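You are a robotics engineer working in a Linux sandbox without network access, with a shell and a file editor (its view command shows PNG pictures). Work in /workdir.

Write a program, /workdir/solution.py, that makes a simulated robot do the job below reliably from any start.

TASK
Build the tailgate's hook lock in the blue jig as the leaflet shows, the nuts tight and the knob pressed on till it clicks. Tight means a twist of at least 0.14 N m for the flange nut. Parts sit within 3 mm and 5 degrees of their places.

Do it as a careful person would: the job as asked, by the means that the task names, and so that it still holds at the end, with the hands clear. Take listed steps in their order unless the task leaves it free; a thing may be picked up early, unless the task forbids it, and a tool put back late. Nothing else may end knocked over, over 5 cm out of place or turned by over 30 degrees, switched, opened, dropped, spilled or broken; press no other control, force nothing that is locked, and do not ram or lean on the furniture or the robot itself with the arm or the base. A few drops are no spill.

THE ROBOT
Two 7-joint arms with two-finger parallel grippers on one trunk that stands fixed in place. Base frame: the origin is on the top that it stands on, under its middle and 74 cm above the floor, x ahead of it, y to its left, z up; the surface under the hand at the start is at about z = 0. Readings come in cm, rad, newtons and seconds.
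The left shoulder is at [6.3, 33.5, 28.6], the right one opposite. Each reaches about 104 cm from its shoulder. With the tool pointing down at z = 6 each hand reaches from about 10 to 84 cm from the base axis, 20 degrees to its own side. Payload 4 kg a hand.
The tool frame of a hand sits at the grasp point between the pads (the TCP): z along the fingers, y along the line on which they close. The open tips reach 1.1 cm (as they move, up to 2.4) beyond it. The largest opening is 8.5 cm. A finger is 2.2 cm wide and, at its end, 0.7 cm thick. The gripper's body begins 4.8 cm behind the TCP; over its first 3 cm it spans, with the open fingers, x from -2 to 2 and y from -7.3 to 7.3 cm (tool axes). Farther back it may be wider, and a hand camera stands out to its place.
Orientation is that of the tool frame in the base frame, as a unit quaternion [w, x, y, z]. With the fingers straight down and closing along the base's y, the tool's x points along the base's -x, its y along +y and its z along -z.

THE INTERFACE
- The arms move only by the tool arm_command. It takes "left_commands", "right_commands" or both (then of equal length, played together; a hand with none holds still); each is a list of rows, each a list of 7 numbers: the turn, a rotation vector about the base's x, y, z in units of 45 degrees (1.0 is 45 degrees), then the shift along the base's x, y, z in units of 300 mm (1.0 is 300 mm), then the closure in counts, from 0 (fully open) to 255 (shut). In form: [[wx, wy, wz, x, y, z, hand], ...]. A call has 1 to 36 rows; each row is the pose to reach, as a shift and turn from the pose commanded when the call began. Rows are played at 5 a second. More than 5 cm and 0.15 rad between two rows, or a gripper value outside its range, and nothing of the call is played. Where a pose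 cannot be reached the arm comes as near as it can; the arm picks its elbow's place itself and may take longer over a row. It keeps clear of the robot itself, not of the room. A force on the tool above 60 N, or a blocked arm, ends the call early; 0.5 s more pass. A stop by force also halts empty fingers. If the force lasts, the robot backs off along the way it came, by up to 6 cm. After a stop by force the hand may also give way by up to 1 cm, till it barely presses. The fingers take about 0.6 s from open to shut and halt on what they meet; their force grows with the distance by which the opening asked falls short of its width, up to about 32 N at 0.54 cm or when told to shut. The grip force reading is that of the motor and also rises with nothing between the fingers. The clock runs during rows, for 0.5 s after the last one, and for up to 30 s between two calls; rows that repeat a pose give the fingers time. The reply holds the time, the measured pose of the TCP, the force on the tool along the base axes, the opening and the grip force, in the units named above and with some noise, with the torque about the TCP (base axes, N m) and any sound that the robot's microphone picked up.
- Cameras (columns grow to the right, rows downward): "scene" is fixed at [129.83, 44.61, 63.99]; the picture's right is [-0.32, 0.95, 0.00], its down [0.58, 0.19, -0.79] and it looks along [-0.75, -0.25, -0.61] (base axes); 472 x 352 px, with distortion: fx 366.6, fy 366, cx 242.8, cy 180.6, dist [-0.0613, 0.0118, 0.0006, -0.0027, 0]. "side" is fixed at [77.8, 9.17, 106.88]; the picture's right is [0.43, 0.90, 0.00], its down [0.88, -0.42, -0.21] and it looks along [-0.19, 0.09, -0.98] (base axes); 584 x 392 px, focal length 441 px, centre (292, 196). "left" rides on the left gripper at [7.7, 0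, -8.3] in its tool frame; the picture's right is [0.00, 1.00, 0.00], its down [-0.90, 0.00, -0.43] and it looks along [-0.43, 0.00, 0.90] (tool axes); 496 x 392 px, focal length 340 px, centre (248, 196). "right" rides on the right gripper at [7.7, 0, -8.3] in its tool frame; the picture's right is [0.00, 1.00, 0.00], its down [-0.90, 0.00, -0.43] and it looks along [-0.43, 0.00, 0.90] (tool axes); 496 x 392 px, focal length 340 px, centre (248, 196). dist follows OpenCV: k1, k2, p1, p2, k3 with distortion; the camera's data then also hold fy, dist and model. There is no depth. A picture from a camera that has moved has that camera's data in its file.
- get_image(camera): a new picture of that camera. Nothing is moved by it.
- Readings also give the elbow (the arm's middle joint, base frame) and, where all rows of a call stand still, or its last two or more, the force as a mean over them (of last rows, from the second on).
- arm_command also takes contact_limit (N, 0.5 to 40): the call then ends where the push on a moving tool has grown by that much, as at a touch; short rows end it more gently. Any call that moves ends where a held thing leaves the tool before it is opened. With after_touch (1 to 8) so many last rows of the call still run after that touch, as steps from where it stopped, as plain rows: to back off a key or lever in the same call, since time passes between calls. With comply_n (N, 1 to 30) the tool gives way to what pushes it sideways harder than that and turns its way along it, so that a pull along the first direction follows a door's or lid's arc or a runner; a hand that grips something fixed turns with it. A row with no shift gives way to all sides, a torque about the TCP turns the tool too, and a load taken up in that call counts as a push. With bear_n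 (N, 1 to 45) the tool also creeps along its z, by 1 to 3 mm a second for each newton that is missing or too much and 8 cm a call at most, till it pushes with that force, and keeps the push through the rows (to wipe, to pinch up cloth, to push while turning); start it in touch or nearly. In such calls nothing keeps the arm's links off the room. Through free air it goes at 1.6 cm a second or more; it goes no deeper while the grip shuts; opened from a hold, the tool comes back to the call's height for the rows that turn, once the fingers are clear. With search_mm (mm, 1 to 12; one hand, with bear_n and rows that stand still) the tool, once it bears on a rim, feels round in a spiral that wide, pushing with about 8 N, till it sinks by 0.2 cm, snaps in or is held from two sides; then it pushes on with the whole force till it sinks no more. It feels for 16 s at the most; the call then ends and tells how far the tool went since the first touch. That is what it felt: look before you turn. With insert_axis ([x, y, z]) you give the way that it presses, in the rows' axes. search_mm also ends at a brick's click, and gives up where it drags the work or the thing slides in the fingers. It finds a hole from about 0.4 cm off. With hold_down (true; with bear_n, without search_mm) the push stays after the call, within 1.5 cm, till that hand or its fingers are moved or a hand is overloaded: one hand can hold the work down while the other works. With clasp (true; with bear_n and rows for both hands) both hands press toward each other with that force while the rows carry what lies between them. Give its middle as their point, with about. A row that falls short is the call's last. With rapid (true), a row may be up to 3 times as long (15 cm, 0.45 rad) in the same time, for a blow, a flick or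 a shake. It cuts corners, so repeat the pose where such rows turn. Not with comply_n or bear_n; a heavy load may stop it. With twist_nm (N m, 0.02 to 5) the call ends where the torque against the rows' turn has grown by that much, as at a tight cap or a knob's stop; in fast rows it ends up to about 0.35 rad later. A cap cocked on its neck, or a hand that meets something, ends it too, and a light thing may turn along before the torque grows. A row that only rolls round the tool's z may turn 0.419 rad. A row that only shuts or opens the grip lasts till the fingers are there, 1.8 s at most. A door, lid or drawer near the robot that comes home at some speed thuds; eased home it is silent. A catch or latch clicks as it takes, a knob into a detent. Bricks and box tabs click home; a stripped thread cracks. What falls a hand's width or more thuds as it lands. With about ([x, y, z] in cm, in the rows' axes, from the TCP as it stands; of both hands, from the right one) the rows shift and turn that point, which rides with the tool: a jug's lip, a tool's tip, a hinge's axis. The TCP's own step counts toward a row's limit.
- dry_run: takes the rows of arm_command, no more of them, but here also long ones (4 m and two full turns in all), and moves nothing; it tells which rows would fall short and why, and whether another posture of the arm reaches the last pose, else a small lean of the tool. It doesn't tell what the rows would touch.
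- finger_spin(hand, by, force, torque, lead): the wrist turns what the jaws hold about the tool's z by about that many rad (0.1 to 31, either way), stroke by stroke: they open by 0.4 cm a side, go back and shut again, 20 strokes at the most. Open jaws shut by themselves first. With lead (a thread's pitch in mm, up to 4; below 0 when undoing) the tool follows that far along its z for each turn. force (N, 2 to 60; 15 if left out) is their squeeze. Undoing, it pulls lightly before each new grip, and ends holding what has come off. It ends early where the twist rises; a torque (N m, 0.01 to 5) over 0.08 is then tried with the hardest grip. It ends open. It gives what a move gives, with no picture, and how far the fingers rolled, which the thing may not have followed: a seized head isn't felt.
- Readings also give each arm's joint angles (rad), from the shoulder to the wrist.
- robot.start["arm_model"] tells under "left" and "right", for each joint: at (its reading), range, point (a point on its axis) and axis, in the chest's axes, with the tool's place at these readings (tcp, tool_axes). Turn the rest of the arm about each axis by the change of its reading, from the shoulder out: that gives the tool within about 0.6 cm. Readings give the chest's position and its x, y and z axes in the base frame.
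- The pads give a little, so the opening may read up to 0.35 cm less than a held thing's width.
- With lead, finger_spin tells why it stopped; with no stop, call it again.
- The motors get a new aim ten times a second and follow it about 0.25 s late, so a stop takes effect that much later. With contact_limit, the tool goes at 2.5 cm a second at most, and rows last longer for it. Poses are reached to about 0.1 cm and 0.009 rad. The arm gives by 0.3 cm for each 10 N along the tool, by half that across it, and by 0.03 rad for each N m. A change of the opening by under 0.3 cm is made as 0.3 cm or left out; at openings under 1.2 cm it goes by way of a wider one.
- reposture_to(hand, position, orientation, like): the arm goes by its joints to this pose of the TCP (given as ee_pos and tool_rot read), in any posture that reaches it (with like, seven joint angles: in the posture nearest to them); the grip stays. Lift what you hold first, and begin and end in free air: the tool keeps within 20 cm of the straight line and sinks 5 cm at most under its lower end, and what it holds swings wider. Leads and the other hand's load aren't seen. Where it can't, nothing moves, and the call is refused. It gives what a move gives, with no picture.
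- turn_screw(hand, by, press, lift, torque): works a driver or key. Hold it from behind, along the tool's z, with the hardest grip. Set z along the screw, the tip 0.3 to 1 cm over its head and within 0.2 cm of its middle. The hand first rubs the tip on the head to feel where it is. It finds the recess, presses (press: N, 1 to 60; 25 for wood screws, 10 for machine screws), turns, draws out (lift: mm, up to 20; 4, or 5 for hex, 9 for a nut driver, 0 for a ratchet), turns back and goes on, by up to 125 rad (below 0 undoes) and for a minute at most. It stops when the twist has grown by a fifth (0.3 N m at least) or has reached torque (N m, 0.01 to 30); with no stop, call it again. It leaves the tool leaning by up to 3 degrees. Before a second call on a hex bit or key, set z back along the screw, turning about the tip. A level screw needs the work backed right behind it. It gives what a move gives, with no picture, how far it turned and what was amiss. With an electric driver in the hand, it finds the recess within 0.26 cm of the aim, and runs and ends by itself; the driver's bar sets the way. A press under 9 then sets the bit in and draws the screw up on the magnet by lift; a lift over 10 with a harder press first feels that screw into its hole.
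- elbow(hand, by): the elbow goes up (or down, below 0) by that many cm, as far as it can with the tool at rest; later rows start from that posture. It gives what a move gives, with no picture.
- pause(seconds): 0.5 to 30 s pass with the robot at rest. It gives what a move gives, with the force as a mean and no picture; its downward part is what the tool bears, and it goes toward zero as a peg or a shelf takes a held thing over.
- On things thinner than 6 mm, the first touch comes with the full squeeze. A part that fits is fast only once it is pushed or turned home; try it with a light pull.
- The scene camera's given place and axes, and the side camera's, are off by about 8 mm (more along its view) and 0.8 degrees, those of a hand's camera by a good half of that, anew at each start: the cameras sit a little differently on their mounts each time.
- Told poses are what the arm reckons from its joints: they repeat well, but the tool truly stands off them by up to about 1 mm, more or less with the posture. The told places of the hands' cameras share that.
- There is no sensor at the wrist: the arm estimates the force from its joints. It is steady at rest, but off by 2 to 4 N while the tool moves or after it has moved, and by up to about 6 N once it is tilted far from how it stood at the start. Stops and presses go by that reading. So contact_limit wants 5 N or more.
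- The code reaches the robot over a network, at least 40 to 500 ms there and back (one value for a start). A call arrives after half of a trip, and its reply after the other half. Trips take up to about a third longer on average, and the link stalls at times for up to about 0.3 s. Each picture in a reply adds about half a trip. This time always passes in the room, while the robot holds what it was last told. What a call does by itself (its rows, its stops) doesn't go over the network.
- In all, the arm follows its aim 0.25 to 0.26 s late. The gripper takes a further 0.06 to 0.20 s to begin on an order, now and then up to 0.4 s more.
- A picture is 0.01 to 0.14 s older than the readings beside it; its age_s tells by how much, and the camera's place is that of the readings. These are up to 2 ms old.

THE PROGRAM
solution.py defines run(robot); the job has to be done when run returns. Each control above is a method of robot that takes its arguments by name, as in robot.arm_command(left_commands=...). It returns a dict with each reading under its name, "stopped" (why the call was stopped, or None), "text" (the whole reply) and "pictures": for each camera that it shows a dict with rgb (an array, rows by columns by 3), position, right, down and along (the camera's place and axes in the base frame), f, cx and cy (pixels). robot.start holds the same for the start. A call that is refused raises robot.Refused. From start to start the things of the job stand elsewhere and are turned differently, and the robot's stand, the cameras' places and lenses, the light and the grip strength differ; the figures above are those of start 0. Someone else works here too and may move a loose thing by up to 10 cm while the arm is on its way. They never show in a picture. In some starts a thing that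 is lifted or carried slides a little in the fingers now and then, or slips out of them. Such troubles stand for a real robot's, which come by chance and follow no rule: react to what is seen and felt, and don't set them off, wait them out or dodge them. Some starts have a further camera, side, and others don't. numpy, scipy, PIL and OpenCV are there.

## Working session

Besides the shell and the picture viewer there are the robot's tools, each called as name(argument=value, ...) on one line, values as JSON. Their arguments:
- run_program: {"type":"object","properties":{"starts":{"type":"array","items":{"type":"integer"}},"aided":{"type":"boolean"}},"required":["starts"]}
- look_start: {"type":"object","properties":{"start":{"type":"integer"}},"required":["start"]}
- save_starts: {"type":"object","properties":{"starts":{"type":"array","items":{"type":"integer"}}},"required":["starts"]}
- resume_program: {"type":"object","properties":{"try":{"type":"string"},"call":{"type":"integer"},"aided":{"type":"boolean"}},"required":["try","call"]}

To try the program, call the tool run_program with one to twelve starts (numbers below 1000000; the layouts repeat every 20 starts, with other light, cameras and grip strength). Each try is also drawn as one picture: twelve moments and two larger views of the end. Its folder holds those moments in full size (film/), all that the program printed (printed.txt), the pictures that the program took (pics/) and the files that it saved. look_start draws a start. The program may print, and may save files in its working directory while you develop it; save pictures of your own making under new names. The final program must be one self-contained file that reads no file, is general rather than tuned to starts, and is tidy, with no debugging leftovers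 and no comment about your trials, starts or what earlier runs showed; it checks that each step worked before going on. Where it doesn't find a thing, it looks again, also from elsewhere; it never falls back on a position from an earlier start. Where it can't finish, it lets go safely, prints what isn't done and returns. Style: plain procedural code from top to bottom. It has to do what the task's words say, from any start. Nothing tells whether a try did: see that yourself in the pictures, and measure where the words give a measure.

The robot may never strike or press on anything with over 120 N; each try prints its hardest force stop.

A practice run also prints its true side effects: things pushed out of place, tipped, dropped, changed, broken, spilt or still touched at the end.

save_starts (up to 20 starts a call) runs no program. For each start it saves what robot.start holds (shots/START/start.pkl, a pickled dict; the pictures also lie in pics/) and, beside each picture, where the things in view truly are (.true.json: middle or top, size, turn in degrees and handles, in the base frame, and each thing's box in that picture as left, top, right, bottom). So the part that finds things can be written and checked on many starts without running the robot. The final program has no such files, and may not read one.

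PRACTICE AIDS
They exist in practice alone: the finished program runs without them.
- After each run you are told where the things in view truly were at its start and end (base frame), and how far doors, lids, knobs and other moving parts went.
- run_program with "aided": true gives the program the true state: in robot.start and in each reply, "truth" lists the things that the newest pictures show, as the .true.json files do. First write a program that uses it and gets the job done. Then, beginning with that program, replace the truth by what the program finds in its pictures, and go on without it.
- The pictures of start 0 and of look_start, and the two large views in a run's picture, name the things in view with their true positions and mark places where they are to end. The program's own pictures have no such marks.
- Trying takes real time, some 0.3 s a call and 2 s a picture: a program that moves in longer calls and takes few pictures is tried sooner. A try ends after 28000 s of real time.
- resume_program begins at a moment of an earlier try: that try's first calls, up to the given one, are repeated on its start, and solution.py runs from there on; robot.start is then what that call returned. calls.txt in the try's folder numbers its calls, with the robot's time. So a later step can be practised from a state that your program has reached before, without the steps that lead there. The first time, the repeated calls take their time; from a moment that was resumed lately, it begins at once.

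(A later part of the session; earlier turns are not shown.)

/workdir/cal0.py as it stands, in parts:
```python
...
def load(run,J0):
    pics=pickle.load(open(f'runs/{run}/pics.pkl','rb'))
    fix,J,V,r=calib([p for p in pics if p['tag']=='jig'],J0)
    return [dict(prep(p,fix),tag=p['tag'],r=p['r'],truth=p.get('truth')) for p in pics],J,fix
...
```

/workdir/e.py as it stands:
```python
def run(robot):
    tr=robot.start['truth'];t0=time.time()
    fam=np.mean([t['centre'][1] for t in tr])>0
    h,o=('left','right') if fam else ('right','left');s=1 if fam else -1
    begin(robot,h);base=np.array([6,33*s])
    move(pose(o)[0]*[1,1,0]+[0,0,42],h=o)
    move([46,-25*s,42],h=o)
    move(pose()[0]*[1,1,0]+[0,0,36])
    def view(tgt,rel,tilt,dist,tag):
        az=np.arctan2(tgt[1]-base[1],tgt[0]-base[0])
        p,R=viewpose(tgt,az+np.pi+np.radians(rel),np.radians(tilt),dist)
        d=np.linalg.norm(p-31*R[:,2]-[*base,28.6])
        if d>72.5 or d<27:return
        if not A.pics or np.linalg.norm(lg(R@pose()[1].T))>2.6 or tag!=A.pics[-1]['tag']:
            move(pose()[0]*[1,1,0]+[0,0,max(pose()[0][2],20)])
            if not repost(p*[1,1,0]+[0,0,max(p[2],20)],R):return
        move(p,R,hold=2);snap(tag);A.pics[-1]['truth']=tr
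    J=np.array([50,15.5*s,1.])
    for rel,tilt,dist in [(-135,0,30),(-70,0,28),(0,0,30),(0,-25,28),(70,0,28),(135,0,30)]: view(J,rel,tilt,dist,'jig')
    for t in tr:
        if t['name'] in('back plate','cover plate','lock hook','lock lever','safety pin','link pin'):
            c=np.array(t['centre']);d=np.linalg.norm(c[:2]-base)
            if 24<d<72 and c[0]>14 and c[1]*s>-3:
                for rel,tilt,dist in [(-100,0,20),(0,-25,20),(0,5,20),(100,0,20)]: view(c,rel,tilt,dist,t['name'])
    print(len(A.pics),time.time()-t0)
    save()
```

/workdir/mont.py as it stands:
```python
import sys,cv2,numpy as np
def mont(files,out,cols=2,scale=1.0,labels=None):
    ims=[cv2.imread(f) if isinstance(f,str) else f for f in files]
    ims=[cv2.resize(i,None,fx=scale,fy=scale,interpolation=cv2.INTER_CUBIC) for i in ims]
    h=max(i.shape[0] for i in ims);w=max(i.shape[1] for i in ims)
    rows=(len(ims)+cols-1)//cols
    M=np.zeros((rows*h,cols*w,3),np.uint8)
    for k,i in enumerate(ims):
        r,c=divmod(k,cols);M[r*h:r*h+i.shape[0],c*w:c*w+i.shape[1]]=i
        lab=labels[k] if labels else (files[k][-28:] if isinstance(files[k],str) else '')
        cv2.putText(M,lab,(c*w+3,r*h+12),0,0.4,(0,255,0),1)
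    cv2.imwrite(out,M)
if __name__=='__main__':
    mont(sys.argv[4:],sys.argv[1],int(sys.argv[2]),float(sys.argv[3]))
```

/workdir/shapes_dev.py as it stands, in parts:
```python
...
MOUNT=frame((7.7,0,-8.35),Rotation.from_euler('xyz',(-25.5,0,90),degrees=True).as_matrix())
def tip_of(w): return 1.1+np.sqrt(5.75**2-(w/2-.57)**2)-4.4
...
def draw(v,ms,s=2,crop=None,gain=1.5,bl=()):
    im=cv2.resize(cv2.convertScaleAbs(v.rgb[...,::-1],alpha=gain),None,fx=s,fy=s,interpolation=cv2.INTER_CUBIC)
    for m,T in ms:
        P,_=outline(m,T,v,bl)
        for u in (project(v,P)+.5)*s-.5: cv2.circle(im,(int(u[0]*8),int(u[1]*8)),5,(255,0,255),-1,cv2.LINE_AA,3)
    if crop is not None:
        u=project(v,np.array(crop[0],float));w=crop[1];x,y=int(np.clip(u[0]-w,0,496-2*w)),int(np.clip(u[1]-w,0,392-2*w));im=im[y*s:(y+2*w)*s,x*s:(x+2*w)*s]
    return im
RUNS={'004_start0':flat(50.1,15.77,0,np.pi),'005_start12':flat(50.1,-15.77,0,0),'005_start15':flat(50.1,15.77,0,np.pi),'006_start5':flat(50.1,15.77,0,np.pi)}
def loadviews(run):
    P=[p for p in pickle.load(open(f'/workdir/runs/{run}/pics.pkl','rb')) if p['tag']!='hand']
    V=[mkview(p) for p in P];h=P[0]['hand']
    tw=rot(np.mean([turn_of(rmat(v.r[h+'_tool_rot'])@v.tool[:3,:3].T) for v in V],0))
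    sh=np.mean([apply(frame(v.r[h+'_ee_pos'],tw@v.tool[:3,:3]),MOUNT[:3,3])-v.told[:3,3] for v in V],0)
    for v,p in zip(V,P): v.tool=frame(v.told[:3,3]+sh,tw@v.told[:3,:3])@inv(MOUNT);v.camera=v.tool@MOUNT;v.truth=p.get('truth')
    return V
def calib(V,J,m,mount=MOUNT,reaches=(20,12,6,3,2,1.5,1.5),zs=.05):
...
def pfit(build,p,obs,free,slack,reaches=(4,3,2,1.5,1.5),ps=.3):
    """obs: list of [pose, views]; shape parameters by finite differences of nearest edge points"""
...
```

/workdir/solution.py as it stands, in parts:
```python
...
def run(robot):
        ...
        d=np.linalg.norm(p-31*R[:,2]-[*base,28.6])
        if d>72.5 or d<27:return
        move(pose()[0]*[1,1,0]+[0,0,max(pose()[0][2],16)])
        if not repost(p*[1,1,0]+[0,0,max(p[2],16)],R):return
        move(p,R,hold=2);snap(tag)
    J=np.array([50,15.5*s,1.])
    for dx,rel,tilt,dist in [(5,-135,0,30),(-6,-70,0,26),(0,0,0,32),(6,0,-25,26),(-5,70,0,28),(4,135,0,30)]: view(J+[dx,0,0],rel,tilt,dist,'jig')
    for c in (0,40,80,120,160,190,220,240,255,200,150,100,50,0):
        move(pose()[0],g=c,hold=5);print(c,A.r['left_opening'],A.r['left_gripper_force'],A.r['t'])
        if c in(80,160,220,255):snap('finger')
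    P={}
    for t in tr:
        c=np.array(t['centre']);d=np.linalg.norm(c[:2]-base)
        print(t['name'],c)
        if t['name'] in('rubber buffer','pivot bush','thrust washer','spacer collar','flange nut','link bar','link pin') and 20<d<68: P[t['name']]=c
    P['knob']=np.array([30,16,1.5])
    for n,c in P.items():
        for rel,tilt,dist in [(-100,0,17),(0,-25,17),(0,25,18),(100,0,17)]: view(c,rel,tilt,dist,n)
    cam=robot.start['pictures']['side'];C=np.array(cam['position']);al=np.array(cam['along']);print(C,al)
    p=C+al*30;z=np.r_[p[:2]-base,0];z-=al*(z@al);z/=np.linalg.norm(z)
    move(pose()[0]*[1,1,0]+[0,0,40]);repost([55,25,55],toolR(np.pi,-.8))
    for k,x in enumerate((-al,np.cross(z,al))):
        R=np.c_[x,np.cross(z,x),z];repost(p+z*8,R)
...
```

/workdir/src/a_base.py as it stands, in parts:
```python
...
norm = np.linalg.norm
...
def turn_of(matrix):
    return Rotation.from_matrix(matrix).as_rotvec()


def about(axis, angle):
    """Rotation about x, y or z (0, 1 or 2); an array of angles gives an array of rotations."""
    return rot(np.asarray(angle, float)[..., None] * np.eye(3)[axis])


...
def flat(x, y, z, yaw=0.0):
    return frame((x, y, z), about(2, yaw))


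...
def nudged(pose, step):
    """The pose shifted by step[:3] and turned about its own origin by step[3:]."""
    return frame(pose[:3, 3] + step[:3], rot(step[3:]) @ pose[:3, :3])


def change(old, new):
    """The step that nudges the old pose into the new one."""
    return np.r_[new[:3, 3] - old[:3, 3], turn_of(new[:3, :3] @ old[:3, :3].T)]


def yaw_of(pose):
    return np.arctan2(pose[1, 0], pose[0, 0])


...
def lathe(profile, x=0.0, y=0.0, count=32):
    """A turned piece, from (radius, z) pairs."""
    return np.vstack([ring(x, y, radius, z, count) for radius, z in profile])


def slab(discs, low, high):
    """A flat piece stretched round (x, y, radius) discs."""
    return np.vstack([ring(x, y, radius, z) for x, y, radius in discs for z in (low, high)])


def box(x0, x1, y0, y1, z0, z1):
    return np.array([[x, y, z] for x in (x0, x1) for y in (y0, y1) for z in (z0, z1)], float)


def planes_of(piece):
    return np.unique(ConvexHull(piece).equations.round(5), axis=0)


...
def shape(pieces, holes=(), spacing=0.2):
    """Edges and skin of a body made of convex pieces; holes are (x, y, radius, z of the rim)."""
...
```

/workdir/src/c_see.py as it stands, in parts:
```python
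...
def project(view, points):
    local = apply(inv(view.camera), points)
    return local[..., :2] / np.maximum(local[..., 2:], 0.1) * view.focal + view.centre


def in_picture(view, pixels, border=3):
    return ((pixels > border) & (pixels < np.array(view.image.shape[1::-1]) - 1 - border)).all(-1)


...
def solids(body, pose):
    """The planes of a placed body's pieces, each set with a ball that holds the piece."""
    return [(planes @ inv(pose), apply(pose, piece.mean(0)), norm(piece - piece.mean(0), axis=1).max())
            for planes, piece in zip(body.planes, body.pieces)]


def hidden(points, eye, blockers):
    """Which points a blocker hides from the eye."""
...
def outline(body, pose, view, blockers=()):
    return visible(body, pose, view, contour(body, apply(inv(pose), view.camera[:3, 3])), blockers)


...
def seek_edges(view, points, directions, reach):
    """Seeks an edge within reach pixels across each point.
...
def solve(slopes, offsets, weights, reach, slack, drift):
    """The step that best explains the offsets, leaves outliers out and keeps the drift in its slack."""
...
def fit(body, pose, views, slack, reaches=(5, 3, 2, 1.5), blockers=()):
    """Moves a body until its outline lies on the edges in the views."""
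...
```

View /workdir/v/a.png

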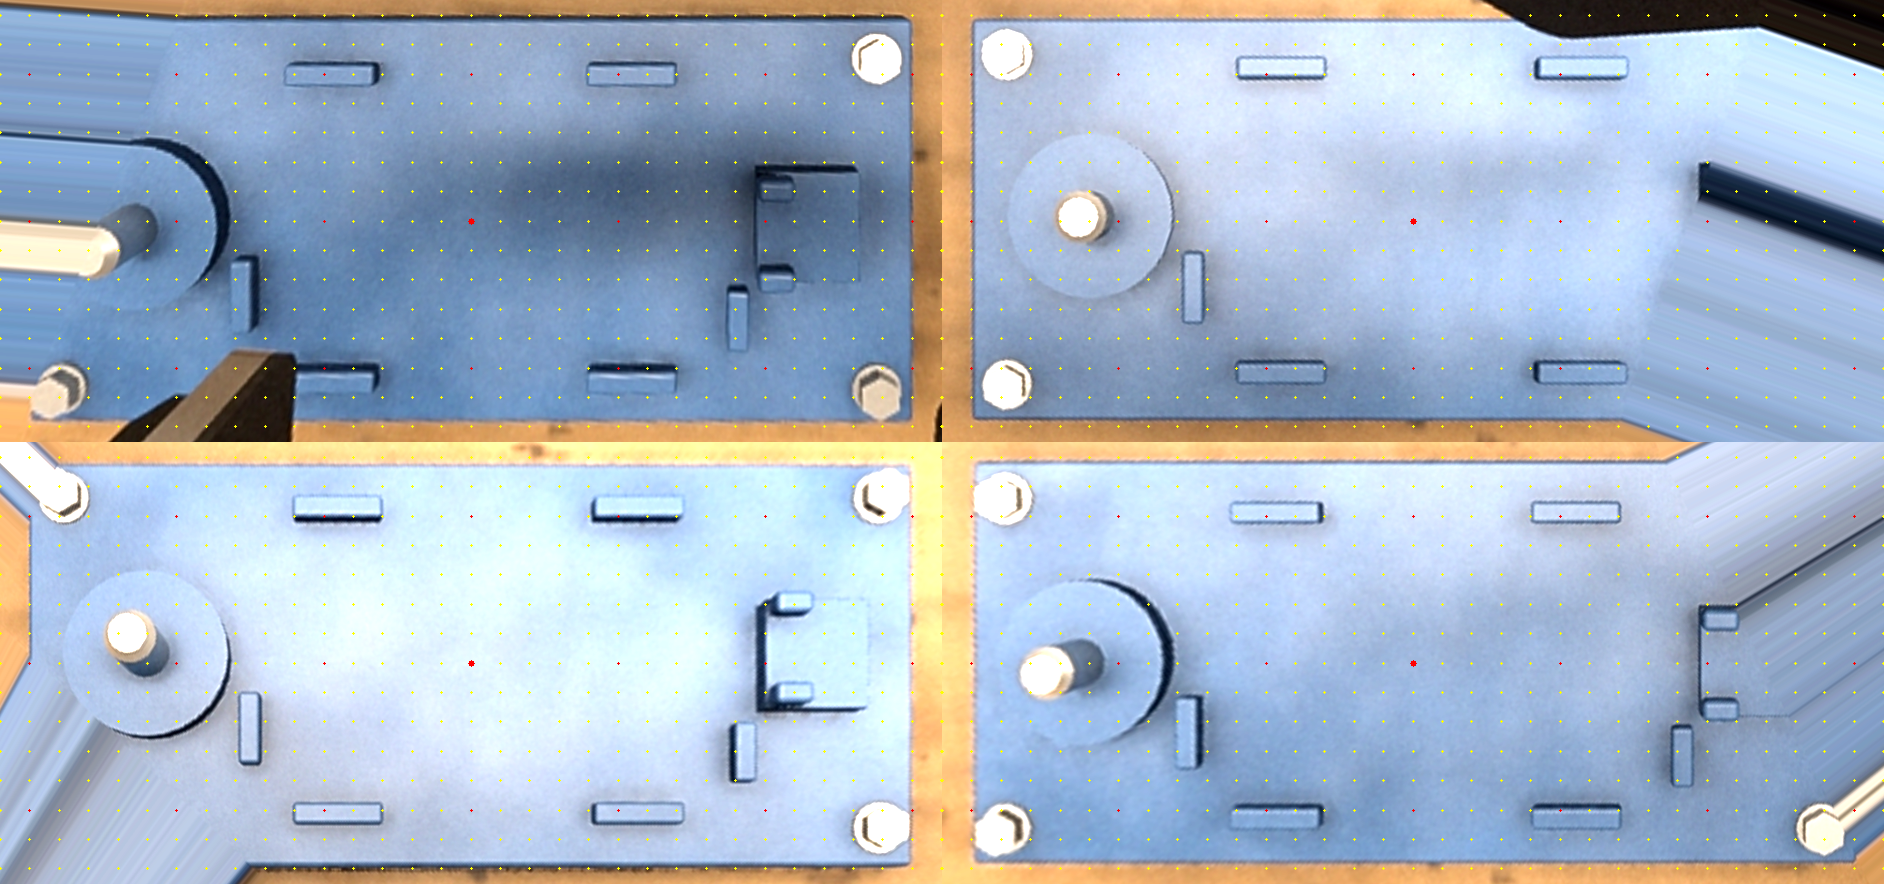

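```bash
cd /workdir; cat > t.py <<'E'
from shapes_dev import *
JM=shape([box(-15,15,-6.8,6.8,0,1)],[(x,y,.85,1.1) for x in(-13.8,13.8) for y in(-5.6,5.6)],.5)
def jig(p):
    P=[box(-p.L,p.L,-p.W,p.W,0,p.H)]
    P+=[box(x-p.bl,x+p.bl,y-p.bw,y+p.bw,p.H-.1,p.bh) for x in(p.x1,p.x2) for y in(p.y1,p.y2)]
    P+=[box(p.x3-p.bw,p.x3+p.bw,p.y3,p.y4,.9,p.bh),box(p.x4-p.bw,p.x4+p.bw,p.y5,p.y6,.9,p.bh)]
    P+=[lathe([(p.pr,.9),(p.pr,p.ph)],p.px,p.py),lathe([(p.sr,1.4),(p.sr,p.sh),(p.sr2,p.sh2)],p.px,p.py)]
    P+=[box(p.f0,p.f1,p.py-p.fw,p.py+p.fw,.9,p.fh)]+[box(p.g0,p.g1,p.py+s*p.gi,p.py+s*p.go,1.4,p.gh) for s in(1,-1)]
    P+=[lathe([(p.wr,.9),(p.wr,p.wh)],a*p.wx,b*p.wy) for a in(1,-1) for b in(1,-1)]
    return shape(P,spacing=.3)
p=dict(L=15,W=6.8,H=1,bl=1.5,bw=.33,bh=1.5,x1=-4.55,x2=5.55,y1=5.15,y2=-5.1,x3=-7.55,y3=-3.5,y4=-1.1,x4=9.1,y5=-4.1,y6=-2.1,pr=2.7,ph=1.6,px=-10.95,py=.1,sr=.75,sh=3.1,sr2=.55,sh2=3.4,f0=9.75,f1=13.2,fw=1.8,fh=1.6,g0=9.8,g1=11,gi=1.15,go=1.75,gh=2.4,wr=.85,wh=1.1,wx=13.8,wy=5.6)
D={}
for run,J in RUNS.items():
    V=loadviews(run);W=[v for v in V if v.tag=='jig'];mount,J,r=calib(W,J,JM,zs=1);D[run]=[V,W,mount,J]
for it in range(3):
    p,m=pfit(jig,p,[[d[3],d[1]] for d in D.values()],[k for k in p if k!='H'],[1e-5]*6,(4,3,2) if it==0 else (2,1.5))
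    for run,d in D.items():
        d[2],d[3],r=calib(d[1],d[3],m,d[2],(2,1.5,1.5),zs=1);print(run,d[3][:3,3].round(3),yaw_of(d[3]).round(4),change(MOUNT,d[2]).round(4),r)
pickle.dump({k:d[2:] for k,d in D.items()},open('cal.pkl','wb'));pickle.dump(m,open('jig.pkl','wb'))
d=D['006_start5'];mont([draw(d[1][k],[(m,d[3])]) for k in(1,4)],'v/a.png',2,1)
E
time python3 t.py
```

```text
rms 0.47 {'L': 14.988, 'W': 6.808, 'bl': 1.448, 'bw': 0.287, 'bh': 1.496, 'x1': -4.547, 'x2': 5.517, 'y1': 5.087, 'y2': -5.099, 'x3': -7.45, 'y3': -3.42, 'y4': -1.144, 'x4': 9.059, 'y5': -4.079, 'y6': -2.154, 'pr': 2.709, 'ph': 1.726, 'px': -10.83, 'py': 0.134, 'sr': 0.8, 'sh': 2.962, 'sr2': 0.562, 'sh2': 3.57, 'f0': 9.654, 'f1': 12.996, 'fw': 1.769, 'fh': 1.681, 'g0': 9.731, 'g1': 10.816, 'gi': 1.178, 'go': 1.703, 'gh': 2.324, 'wr': 0.834, 'wh': 1.219, 'wx': 13.745, 'wy': 5.57}
004_start0 [ 5.0017e+01  1.5818e+01 -2.0000e-02] 3.139 [-0.0791  0.4084 -0.4071 -0.0077 -0.0062  0.0012] [0.43, 0.38, 0.43, 0.39, 0.33, 0.39, 0.41, 0.38, 0.39, 0.41, 0.47, 0.55, 0.41, 0.41]
005_start12 [ 50.144 -15.803   0.306] 0.0112 [ 0.4019 -0.2711 -0.3693  0.0072  0.0065 -0.0115] [0.58, 0.51, 0.41, 0.43, 0.37, 0.49]
005_start15 [50.091 15.767  0.117] 3.1341 [ 0.2635 -0.0426 -0.1276 -0.0084  0.0056  0.0069] [0.46, 0.39, 0.44, 0.39, 0.51, 0.52]
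006_start5 [ 5.0043e+01  1.5849e+01 -4.9000e-02] 3.1411 [-0.2226  0.3335  0.2892 -0.0081  0.0057 -0.0069] [0.45, 0.38, 0.44, 0.36, 0.5, 0.42]
rms 0.43 {'L': 14.984, 'W': 6.816, 'bl': 1.452, 'bw': 0.282, 'bh': 1.5, 'x1': -4.555, 'x2': 5.513, 'y1': 5.083, 'y2': -5.099, 'x3': -7.446, 'y3': -3.39, 'y4': -1.149, 'x4': 9.053, 'y5': -4.088, 'y6': -2.151, 'pr': 2.706, 'ph': 1.74, 'px': -10.824, 'py': 0.137, 'sr': 0.804, 'sh': 3.042, 'sr2': 0.562, 'sh2': 3.584, 'f0': 9.653, 'f1': 12.989, 'fw': 1.769, 'fh': 1.684, 'g0': 9.73, 'g1': 10.828, 'gi': 1.212, 'go': 1.691, 'gh': 2.311, 'wr': 0.828, 'wh': 1.229, 'wx': 13.732, 'wy': 5.564}
004_start0 [ 5.0017e+01  1.5823e+01 -3.0000e-02] 3.1398 [-8.440e-02  3.969e-01 -3.991e-01 -7.700e-03 -6.200e-03  3.000e-04] [0.39, 0.36, 0.44, 0.4, 0.34, 0.38, 0.39, 0.39, 0.36, 0.39, 0.46, 0.52, 0.4, 0.39]
005_start12 [ 50.144 -15.805   0.288] 0.0121 [ 0.4105 -0.2856 -0.3398  0.0071  0.006  -0.0123] [0.58, 0.51, 0.38, 0.41, 0.39, 0.47]
005_start15 [50.09  15.766  0.113] 3.1348 [ 0.2673 -0.0443 -0.1191 -0.0082  0.0054  0.0064] [0.42, 0.4, 0.4, 0.37, 0.5, 0.51]
006_start5 [ 5.0041e+01  1.5851e+01 -4.4000e-02] 3.1403 [-0.2227  0.3559  0.2884 -0.0077  0.0055 -0.006 ] [0.42, 0.37, 0.41, 0.3, 0.5, 0.42]
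rms 0.43 {'L': 14.983, 'W': 6.818, 'bl': 1.456, 'bw': 0.281, 'bh': 1.507, 'x1': -4.56, 'x2': 5.501, 'y1': 5.083, 'y2': -5.096, 'x3': -7.443, 'y3': -3.384, 'y4': -1.147, 'x4': 9.05, 'y5': -4.086, 'y6': -2.148, 'pr': 2.705, 'ph': 1.749, 'px': -10.82, 'py': 0.139, 'sr': 0.803, 'sh': 3.065, 'sr2': 0.562, 'sh2': 3.593, 'f0': 9.649, 'f1': 12.984, 'fw': 1.769, 'fh': 1.693, 'g0': 9.73, 'g1': 10.826, 'gi': 1.218, 'go': 1.69, 'gh': 2.31, 'wr': 0.827, 'wh': 1.235, 'wx': 13.727, 'wy': 5.562}
004_start0 [ 5.0016e+01  1.5825e+01 -3.5000e-02] 3.1401 [-0.0866  0.394  -0.3954 -0.0077 -0.0062  0.    ] [0.39, 0.35, 0.45, 0.41, 0.34, 0.37, 0.39, 0.39, 0.36, 0.39, 0.46, 0.5, 0.4, 0.38]
005_start12 [ 50.141 -15.806   0.277] 0.0109 [ 0.4186 -0.2653 -0.3199  0.0073  0.0056 -0.0111] [0.58, 0.52, 0.38, 0.4, 0.39, 0.47]
005_start15 [50.09  15.766  0.109] 3.1348 [ 0.2663 -0.0389 -0.1164 -0.0081  0.0053  0.0065] [0.42, 0.41, 0.4, 0.36, 0.51, 0.51]
006_start5 [ 5.0041e+01  1.5853e+01 -4.6000e-02] 3.1401 [-0.2267  0.3607  0.2901 -0.0076  0.0056 -0.0057] [0.41, 0.37, 0.4, 0.29, 0.5, 0.42]
real	0m20.202s
user	0m36.560s
sys	0m0.475s
```

View /workdir/v/a.png

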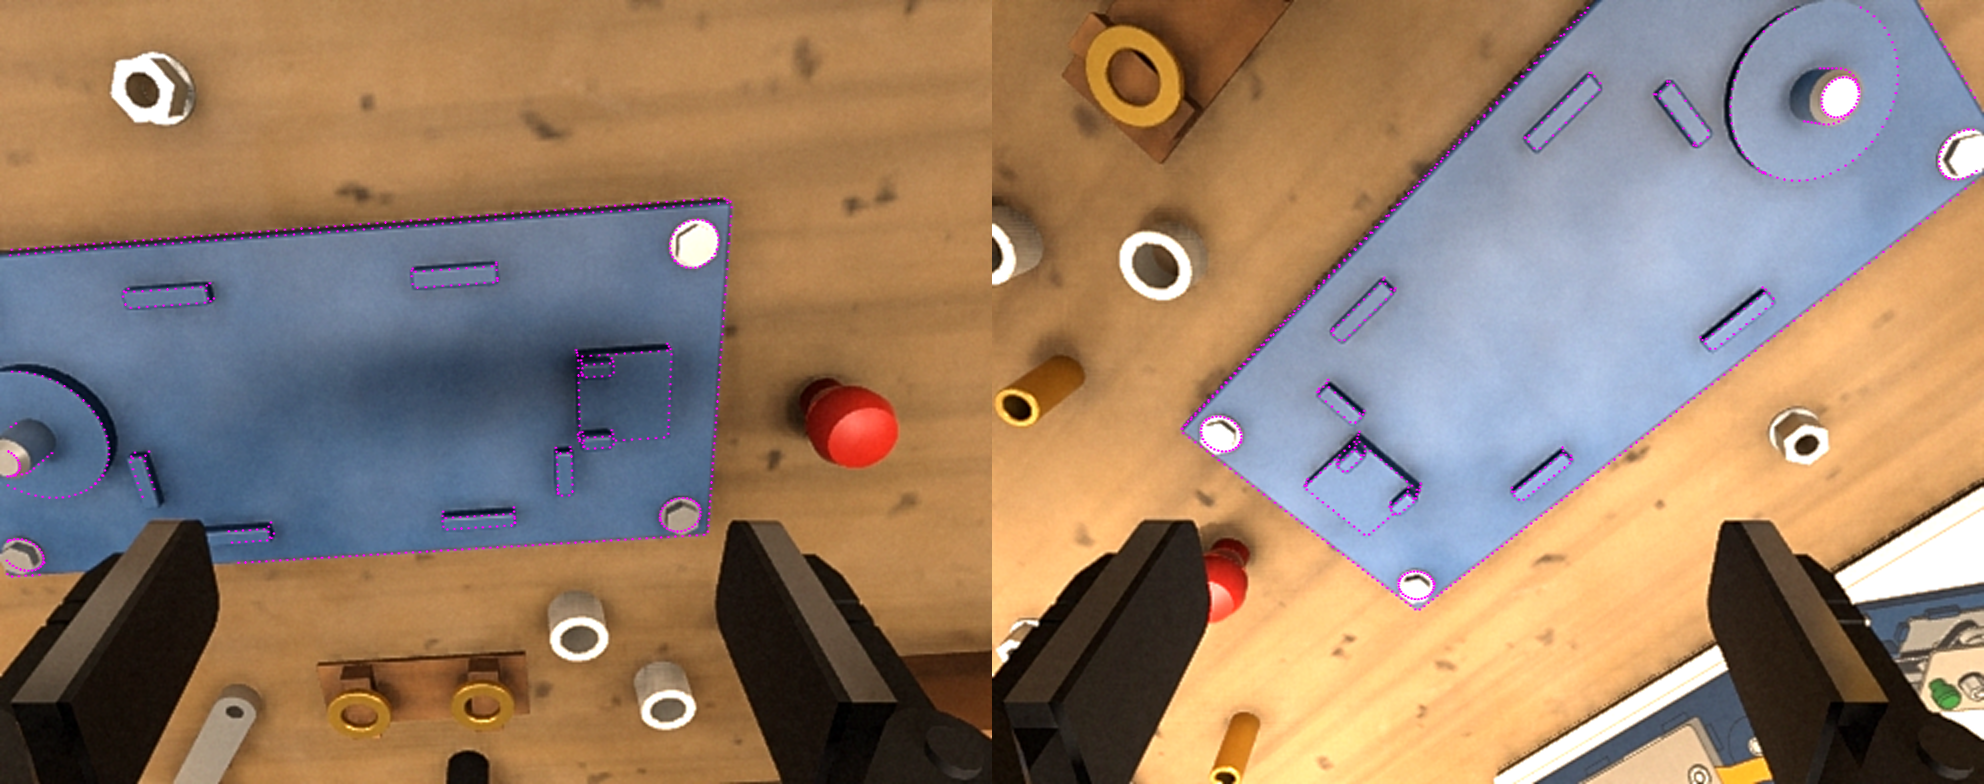

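```bash
cd /workdir; cat >> shapes_dev.py <<'E'
def pads(w,p=SimpleNamespace(dy=0,dz=0,hw=1.1,th=.7,rr=.3)):
    t=tip_of(w)+p.dz;y=w/2+p.dy
    s=slab([(sx*(p.hw-p.rr),z,p.rr) for sx in(1,-1) for z in(t-p.rr,t-3.75+p.rr)],y,y+p.th)[:,[0,2,1]]
    return shape([s,s*[1,-1,1]],spacing=.15)
def calib2(V,J,m,mount,reaches=(3,2,1.5,1.5),zs=1,fw=1,pp={}):
    pv=SimpleNamespace(**{**vars(V[0]),'blockers':[]});pd=pads(V[0].r[[k for k in('left','right') if (k=='left')==(J[1,3]>0)][0]+'_opening'],**pp)
    for reach in (8,5)+reaches:
        F=[]
        for v in V:
            v.camera=v.tool@mount;P,T=outline(m,J,v)
            off,G,w=seek_edges(v,P,T,min(reach,3));R=v.tool[:3,:3]
            F.append(np.c_[G,np.cross(P-J[:3,3],G),-G@R,-np.cross(P-v.camera[:3,3],G)@R,off,w])
        for v in V:
            pv.image=v.image;pv.camera=mount;P,T=outline(pd,np.eye(4),pv);k=P[:,2]>-1.5;P,T=P[k],T[k];off,G,w=seek_edges(pv,P,T,reach)
            F.append(np.c_[0*G,0*G,-G,-np.cross(P-mount[:3,3],G),off,w*fw])
        A=np.vstack(F);dr=np.r_[0,0,J[2,3],turn_of(J[:3,:3]@about(2,-yaw_of(J))),change(MOUNT,mount)]
        d=solve(A[:,:12],A[:,12],A[:,13],reach,[5,5,zs,1e-5,1e-5,.1,.3,.3,.3,.01,.01,.01],dr)
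        J=nudged(J,d[:6]);mount=nudged(mount,d[6:])
    for v in V:v.camera=v.tool@mount
    pv.camera=mount
    return mount,J,[round(float(np.sqrt(np.average(np.minimum((f[:,12]-f[:,:12]@d)**2,1),weights=f[:,13]))),2) for f in F],pv,pd
E
cat > t.py <<'E'
from shapes_dev import *
C=pickle.load(open('cal.pkl','rb'));m=pickle.load(open('jig.pkl','rb'));ims=[]
for run,(mount,J) in C.items():
    V=loadviews(run);W=[v for v in V if v.tag=='jig']
    for fw in(.001,1):
        mt,J2,r,pv,pd=calib2(W,J,m,mount,fw=fw);print(run,J2[:3,3].round(3),yaw_of(J2).round(4),change(MOUNT,mt).round(4).tolist(),r[:6],r[-3:])
    pv.rgb=W[-1].rgb;im=draw(pv,[(pd,np.eye(4))],3,gain=2.5);ims+=[np.c_[im[660:1100,60:450].T,].T,im[660:1100,1000:1390]]
mont(ims,'v/a.png',4,1)
E
time python3 t.py
```

```text
004_start0 [ 5.0016e+01  1.5825e+01 -3.4000e-02] 3.1401 [-0.0865, 0.3942, -0.3957, -0.0077, -0.0062, 0.0] [0.39, 0.35, 0.45, 0.41, 0.34, 0.37] [0.84, 0.82, 0.85]
004_start0 [50.012 15.826 -0.117] -3.1415 [-0.102, 0.3804, -0.3048, -0.0075, -0.0061, -0.0017] [0.42, 0.38, 0.53, 0.43, 0.36, 0.49] [0.7, 0.7, 0.68]
005_start12 [ 50.137 -15.806   0.269] 0.0093 [0.4305, -0.2304, -0.3017, 0.0078, 0.0051, -0.0093] [0.57, 0.52, 0.39, 0.39, 0.4, 0.49] [0.77, 0.79, 0.78]
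005_start12 [ 50.15  -15.807   0.108] -0.0007 [0.3324, -0.1832, -0.1751, 0.0048, 0.0084, 0.0002] [0.6, 0.56, 0.4, 0.55, 0.46, 0.42] [0.59, 0.6, 0.6]
005_start15 [50.09  15.766  0.109] 3.1348 [0.266, -0.0401, -0.1164, -0.0081, 0.0053, 0.0064] [0.41, 0.41, 0.4, 0.36, 0.51, 0.51] [0.81, 0.82, 0.84]
005_start15 [50.097 15.763 -0.113] 3.139 [0.239, -0.0572, 0.113, -0.0068, 0.0059, 0.0025] [0.4, 0.43, 0.43, 0.64, 0.55, 0.51] [0.67, 0.75, 0.74]
006_start5 [ 5.0041e+01  1.5853e+01 -4.7000e-02] 3.1401 [-0.2267, 0.3613, 0.2904, -0.0076, 0.0056, -0.0057] [0.41, 0.37, 0.4, 0.29, 0.5, 0.42] [0.75, 0.79, 0.79]
006_start5 [50.046 15.852 -0.152] 3.1394 [-0.2328, 0.3691, 0.4073, -0.0076, 0.0055, -0.0051] [0.41, 0.36, 0.41, 0.4, 0.51, 0.44] [0.63, 0.68, 0.69]
real	0m3.125s
user	0m3.206s
sys	0m0.108s
```

View /workdir/v/a.png

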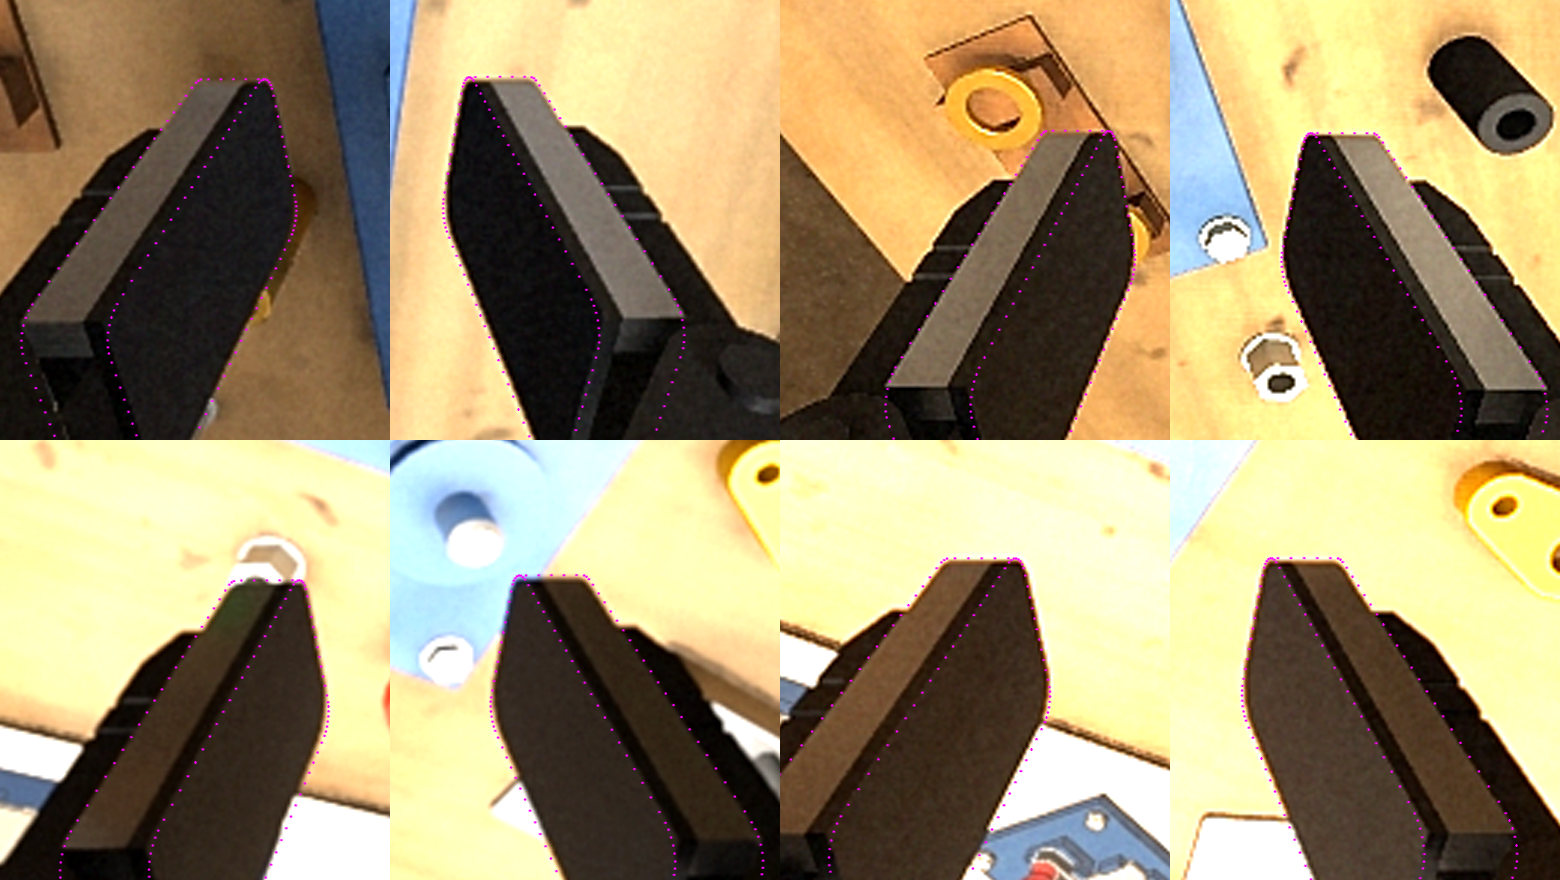

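```bash
cd /workdir; cat > t.py <<'E'
from shapes_dev import *
C=pickle.load(open('cal.pkl','rb'));m=pickle.load(open('jig.pkl','rb'))
W={run:[v for v in loadviews(run) if v.tag=='jig'] for run in C};p=dict(dy=0,dz=0,hw=1.1,th=.7,rr=.3)
for it in range(5):
    obs=[]
    for run,(mount,J) in C.items():
        mt,J2,r,pv,pd=calib2(W[run],J,m,mount,fw=.3,zs=.02 if it<3 else 1,pp=dict(p=SimpleNamespace(**p)));C[run]=mt,J2
        if it in(2,4):print(run,J2[:3,3].round(3),yaw_of(J2).round(4),change(MOUNT,mt).round(4).tolist(),r[:6],r[-3:],W[run][0].r['left_opening'],W[run][0].r['right_opening'])
        blk=box(-3,3,-7,7,-6,-1.5);bl=solids(SimpleNamespace(pieces=[blk],planes=[planes_of(blk)]),np.eye(4))
        obs.append([np.eye(4),[SimpleNamespace(**{**vars(v),'camera':mt,'blockers':bl}) for v in W[run][:6]]])
    p,_=pfit(lambda q:pads(8.5,q),p,obs,list(p),[1e-5]*6,(2,1.5,1.5))
pickle.dump(C,open('cal2.pkl','wb'))
E
time python3 t.py
```

```text
Traceback (most recent call last):
  File "/workdir/t.py", line 11, in <module>
    p,_=pfit(lambda q:pads(8.5,q),p,obs,list(p),[1e-5]*6,(2,1.5,1.5))
        ~~~~^^^^^^^^^^^^^^^^^^^^^^^^^^^^^^^^^^^^^^^^^^^^^^^^^^^^^^^^^
  File "/workdir/shapes_dev.py", line 72, in pfit
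    A=np.vstack(F);d=solve(A[:,:-2],A[:,-2],A[:,-1],reach,np.r_[np.tile(slack,n),[ps]*len(free)],np.r_[np.zeros(6*n),[p[k]-p0[k] for k in free]])
ValueError: need at least one array to concatenate

real	0m1.687s
user	0m1.775s
sys	0m0.108s
```

```bash
cd /workdir; sed -i 's/box(-3,3,-7,7,-6,-1.5)/box(-1.25,1.25,-7,7,-6,-1.7)/' t.py; time python3 t.py
```

```text
rms 0.45 {'dy': 0.043, 'dz': 0.03, 'hw': 1.094, 'th': 0.669, 'rr': 0.502}
rms 0.3 {'dy': 0.053, 'dz': 0.007, 'hw': 1.099, 'th': 0.67, 'rr': 0.495}
004_start0 [ 5.0018e+01  1.5824e+01 -1.0000e-02] 3.1409 [-0.06, 0.3939, -0.4143, -0.0074, -0.007, -0.0007] [0.39, 0.36, 0.45, 0.4, 0.34, 0.38] [0.27, 0.32, 0.32] 8.52 8.52
005_start12 [ 50.145 -15.807   0.183] 0.0016 [0.3843, -0.2043, -0.2669, 0.0051, 0.007, -0.0019] [0.58, 0.51, 0.4, 0.43, 0.45, 0.49] [0.45, 0.47, 0.48] 8.53 8.53
005_start15 [5.0094e+01 1.5764e+01 3.2000e-02] 3.1396 [0.2947, -0.0632, -0.0196, -0.0068, 0.0041, 0.0018] [0.42, 0.42, 0.4, 0.39, 0.51, 0.51] [0.26, 0.35, 0.34] 8.52 8.52
006_start5 [ 5.0039e+01  1.5853e+01 -6.0000e-03] 3.1407 [-0.1753, 0.3655, 0.2676, -0.0073, 0.0038, -0.0062] [0.41, 0.39, 0.4, 0.31, 0.51, 0.42] [0.25, 0.27, 0.25] 8.53 8.53
rms 0.33 {'dy': 0.061, 'dz': -0.002, 'hw': 1.102, 'th': 0.672, 'rr': 0.499}
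rms 0.31 {'dy': 0.069, 'dz': -0.016, 'hw': 1.103, 'th': 0.673, 'rr': 0.495}
004_start0 [5.0020e+01 1.5822e+01 1.6000e-02] 3.1397 [-0.0346, 0.4081, -0.4353, -0.0074, -0.0078, 0.0006] [0.4, 0.38, 0.47, 0.4, 0.34, 0.39] [0.47, 0.51, 0.49] 8.52 8.52
005_start12 [ 50.133 -15.81    0.305] 0.0001 [0.4284, -0.1887, -0.3549, 0.0052, 0.0054, -0.0004] [0.56, 0.5, 0.42, 0.38, 0.44, 0.5] [0.26, 0.3, 0.27] 8.53 8.53
005_start15 [50.09  15.765  0.081] 3.1396 [0.3242, -0.0635, -0.0596, -0.0068, 0.0032, 0.0018] [0.44, 0.42, 0.39, 0.37, 0.5, 0.52] [0.26, 0.34, 0.37] 8.52 8.52
006_start5 [5.0038e+01 1.5852e+01 4.2000e-02] 3.1413 [-0.1433, 0.3635, 0.2262, -0.0072, 0.0028, -0.0066] [0.41, 0.41, 0.41, 0.36, 0.53, 0.42] [0.31, 0.32, 0.3] 8.53 8.53
rms 0.33 {'dy': 0.075, 'dz': -0.027, 'hw': 1.104, 'th': 0.674, 'rr': 0.496}
real	0m7.394s
user	0m8.897s
sys	0m0.128s
```

```bash
cd /workdir; sed -i 's/SimpleNamespace(dy=0,dz=0,hw=1.1,th=.7,rr=.3)/SimpleNamespace(dy=.04,dz=.02,hw=1.1,th=.67,rr=.5)/' shapes_dev.py; cat >> shapes_dev.py <<'E'
def allviews():
    C=pickle.load(open('/workdir/cal2.pkl','rb'));D={}
    for run,(mount,J) in C.items():
        D[run]=loadviews(run)
        for v in D[run]:v.camera=v.tool@mount
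    return D,C
def truth(run,name):
    import json
    out={}
    for cam in('scene','side','left','right'):
        for t in json.load(open(f"/workdir/shots/{run.split('start')[1]}/pics/000_{cam}.true.json"))['things']:
            if t['name']==name:out[tuple(t['centre'])]=t
    return list(out.values())
def near(V,p,d=30):
    return [v for v in V if norm(v.camera[:3,3]-p)<d and in_picture(v,project(v,np.array(p,float)),40) and not hidden(np.array([p],float),v.camera[:3,3],v.blockers)[0]]
E
cat > t.py <<'E'
from shapes_dev import *
C=pickle.load(open('cal.pkl','rb'));m=pickle.load(open('jig.pkl','rb'))
for run,(mount,J) in C.items():
    mt,J2,r,pv,pd=calib2([v for v in loadviews(run) if v.tag=='jig'],J,m,mount,fw=.2);C[run]=mt,J2
    print(run,J2[:3,3].round(3),yaw_of(J2).round(4),change(MOUNT,mt).round(4).tolist(),r[:6],r[-3:])
pickle.dump(C,open('cal2.pkl','wb'))
D,C=allviews();ims=[]
tube=lambda p:shape([lathe([(p.r,0),(p.r,p.h)])],[(0,0,p.ri,p.h)],.12)
def nut(p):return shape([lathe([(p.r,0),(p.r,p.fh)]),lathe([(p.a,.1),(p.a,p.h)],count=6)],[(0,0,p.ri,p.h)],.12)
def knob(p):return shape([lathe([(p.r0,0),(p.r0,p.z0)]),lathe([(p.r0,p.z0),(p.r1,p.z1),(p.r2,p.z2),(p.r3,p.z3)])],[],.12)
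def pin(p):return shape([lathe([(p.r,p.z0),(p.r,p.z1),(p.r2,p.z2)])],[],.12)
for name,b,p,z in(('pivot bush',tube,dict(r=.8,ri=.52,h=3.3),0),('rubber buffer',tube,dict(r=1.1,ri=.55,h=3.3),0),('spacer collar',tube,dict(r=1.25,ri=.87,h=1.8),0),('thrust washer',tube,dict(r=1.5,ri=.87,h=.4),1.2),('flange nut',nut,dict(r=1.1,fh=.25,a=.95,h=1.4,ri=.45),0),('link pin',pin,dict(r=.8,z0=1.7,z1=2.6,r2=.7,z2=2.7),2.5),('knob',knob,dict(r0=.8,z0=.9,r1=1.4,z1=2.1,r2=1.45,z2=2.6,r3=1.1,z3=3.2),0)):
    obs=[];m=b(SimpleNamespace(**p))
    for run,V in D.items():
        ts=truth(run,name) if name!='knob' else [dict(centre=[30.4,15.6,0],yaw=0)]*(run=='006_start5')
        if name=='flange nut' and run=='006_start5':ts=[dict(centre=[53.6,4.1,0],yaw=y) for y in(0,)]
        for t in ts:
            W=near(V,[*t['centre'][:2],z+1],32)
            if len(W)<2:continue
            T=flat(*t['centre'][:2],z+C[run][1][2,3],np.radians(t['yaw']));T=fit(m,T,W,[1,1,.01,1e-5,1e-5,.5 if b is nut else 1e-5],(15,10,6,3,2) if name in('knob','flange nut') else (4,3,2));obs.append([T,W])
            print(name,run,t['centre'],T[:3,3].round(2),len(W))
    p,m=pfit(b,p,obs,list(p),[1,1,.003,1e-5,1e-5,.5 if b is nut else 1e-5])
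    T,W=obs[-1];W=sorted(W,key=lambda v:norm(v.camera[:3,3]-T[:3,3]))
    ims+=[draw(v,[(m,T)],4,(T[:3,3]+[0,0,1.5],45)) for v in (W+W)[:3]]
mont(ims,'v/a.png',6,.85)
E
time python3 t.py
```

```text
004_start0 [ 5.0016e+01  1.5825e+01 -3.4000e-02] 3.1409 [-0.0794, 0.3914, -0.3927, -0.0074, -0.0065, -0.0008] [0.39, 0.35, 0.45, 0.41, 0.35, 0.38] [0.23, 0.31, 0.27]
005_start12 [ 50.143 -15.809   0.236] 0.0005 [0.3755, -0.1923, -0.2981, 0.0051, 0.0071, -0.0008] [0.58, 0.52, 0.4, 0.39, 0.43, 0.46] [0.27, 0.3, 0.27]
005_start15 [50.093 15.764  0.072] 3.1314 [0.2744, 0.0145, -0.0682, -0.0078, 0.0049, 0.01] [0.41, 0.41, 0.39, 0.38, 0.52, 0.51] [0.51, 0.54, 0.55]
006_start5 [ 5.0041e+01  1.5853e+01 -4.2000e-02] 3.1402 [-0.1998, 0.3674, 0.2971, -0.0074, 0.0046, -0.0058] [0.41, 0.38, 0.4, 0.3, 0.5, 0.42] [0.23, 0.25, 0.25]
pivot bush 004_start0 [41.4, 24.6, 1.7] [ 4.141e+01  2.461e+01 -3.000e-02] 7
pivot bush 005_start12 [53.5, -26.1, 1.7] [ 53.56 -25.99   0.24] 6
pivot bush 005_start12 [76.8, -28.0, 1.7] [ 76.91 -27.98   0.26] 5
pivot bush 005_start15 [28.4, 20.7, 1.7] [28.48 20.67  0.08] 3
pivot bush 006_start5 [22.0, 9.5, 1.7] [22.    9.54 -0.03] 2
pivot bush 006_start5 [33.2, 27.5, 1.7] [ 3.326e+01  2.750e+01 -2.000e-02] 11
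rms 0.53 {'r': 0.779, 'ri': 0.531, 'h': 3.307}
rubber buffer 004_start0 [55.3, 4.6, 1.7] [ 5.535e+01  4.600e+00 -1.000e-02] 9
rubber buffer 005_start15 [57.1, 27.6, 1.7] [57.38 27.46  0.07] 2
rubber buffer 006_start5 [46.4, 37.3, 1.7] [ 4.644e+01  3.730e+01 -3.000e-02] 7
rms 0.39 {'r': 1.088, 'ri': 0.552, 'h': 3.291}
spacer collar 005_start12 [79.8, -23.5, 0.9] [ 79.96 -23.5    0.26] 3
spacer collar 006_start5 [40.6, 27.3, 0.9] [ 4.062e+01  2.725e+01 -3.000e-02] 10
spacer collar 006_start5 [36.6, 31.9, 0.9] [ 3.657e+01  3.194e+01 -2.000e-02] 11
rms 0.54 {'r': 1.247, 'ri': 0.842, 'h': 1.79}
thrust washer 004_start0 [51.0, 31.5, 1.4] [51.01 31.51  1.17] 4
thrust washer 004_start0 [45.0, 31.5, 1.4] [45.02 31.5   1.17] 4
thrust washer 005_start12 [54.8, -31.0, 1.4] [ 54.85 -30.93   1.44] 5
thrust washer 006_start5 [51.0, 31.5, 1.4] [51.01 31.49  1.18] 9
thrust washer 006_start5 [45.2, 31.4, 1.4] [45.2  31.36  1.18] 10
rms 0.52 {'r': 1.472, 'ri': 0.867, 'h': 0.399}
flange nut 004_start0 [56.5, 26.0, 0.7] [ 5.655e+01  2.598e+01 -2.000e-02] 6
flange nut 005_start15 [39.8, 25.8, 0.7] [39.94 25.79  0.08] 4
flange nut 006_start5 [53.6, 4.1, 0] [ 5.35e+01  4.26e+00 -3.00e-02] 5
rms 0.62 {'r': 1.018, 'fh': 0.052, 'a': 0.993, 'h': 1.442, 'ri': 0.511}
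link pin 005_start12 [72.5, -33.0, 3.9] [ 72.62 -32.98   2.74] 7
link pin 005_start12 [78.0, -33.0, 3.9] [ 78.12 -33.01   2.74] 3
link pin 005_start15 [27.5, 33.0, 3.9] [27.65 33.02  2.58] 3
link pin 005_start15 [22.0, 33.0, 3.9] [22.13 33.08  2.57] 3
link pin 006_start5 [27.5, 33.0, 3.9] [27.5  33.05  2.49] 4
link pin 006_start5 [22.0, 33.0, 3.9] [21.87 33.06  2.47] 3
rms 0.58 {'r': 0.792, 'z0': 1.724, 'z1': 2.531, 'r2': 0.721, 'z2': 2.738}
knob 006_start5 [30.4, 15.6, 0] [30.33 15.11 -0.04] 4
rms 0.73 {'r0': 1.006, 'z0': 1.011, 'r1': 1.452, 'z1': 2.09, 'r2': 1.497, 'z2': 2.328, 'r3': 1.105, 'z3': 3.135}
real	0m5.529s
user	0m7.391s
sys	0m0.403s
```

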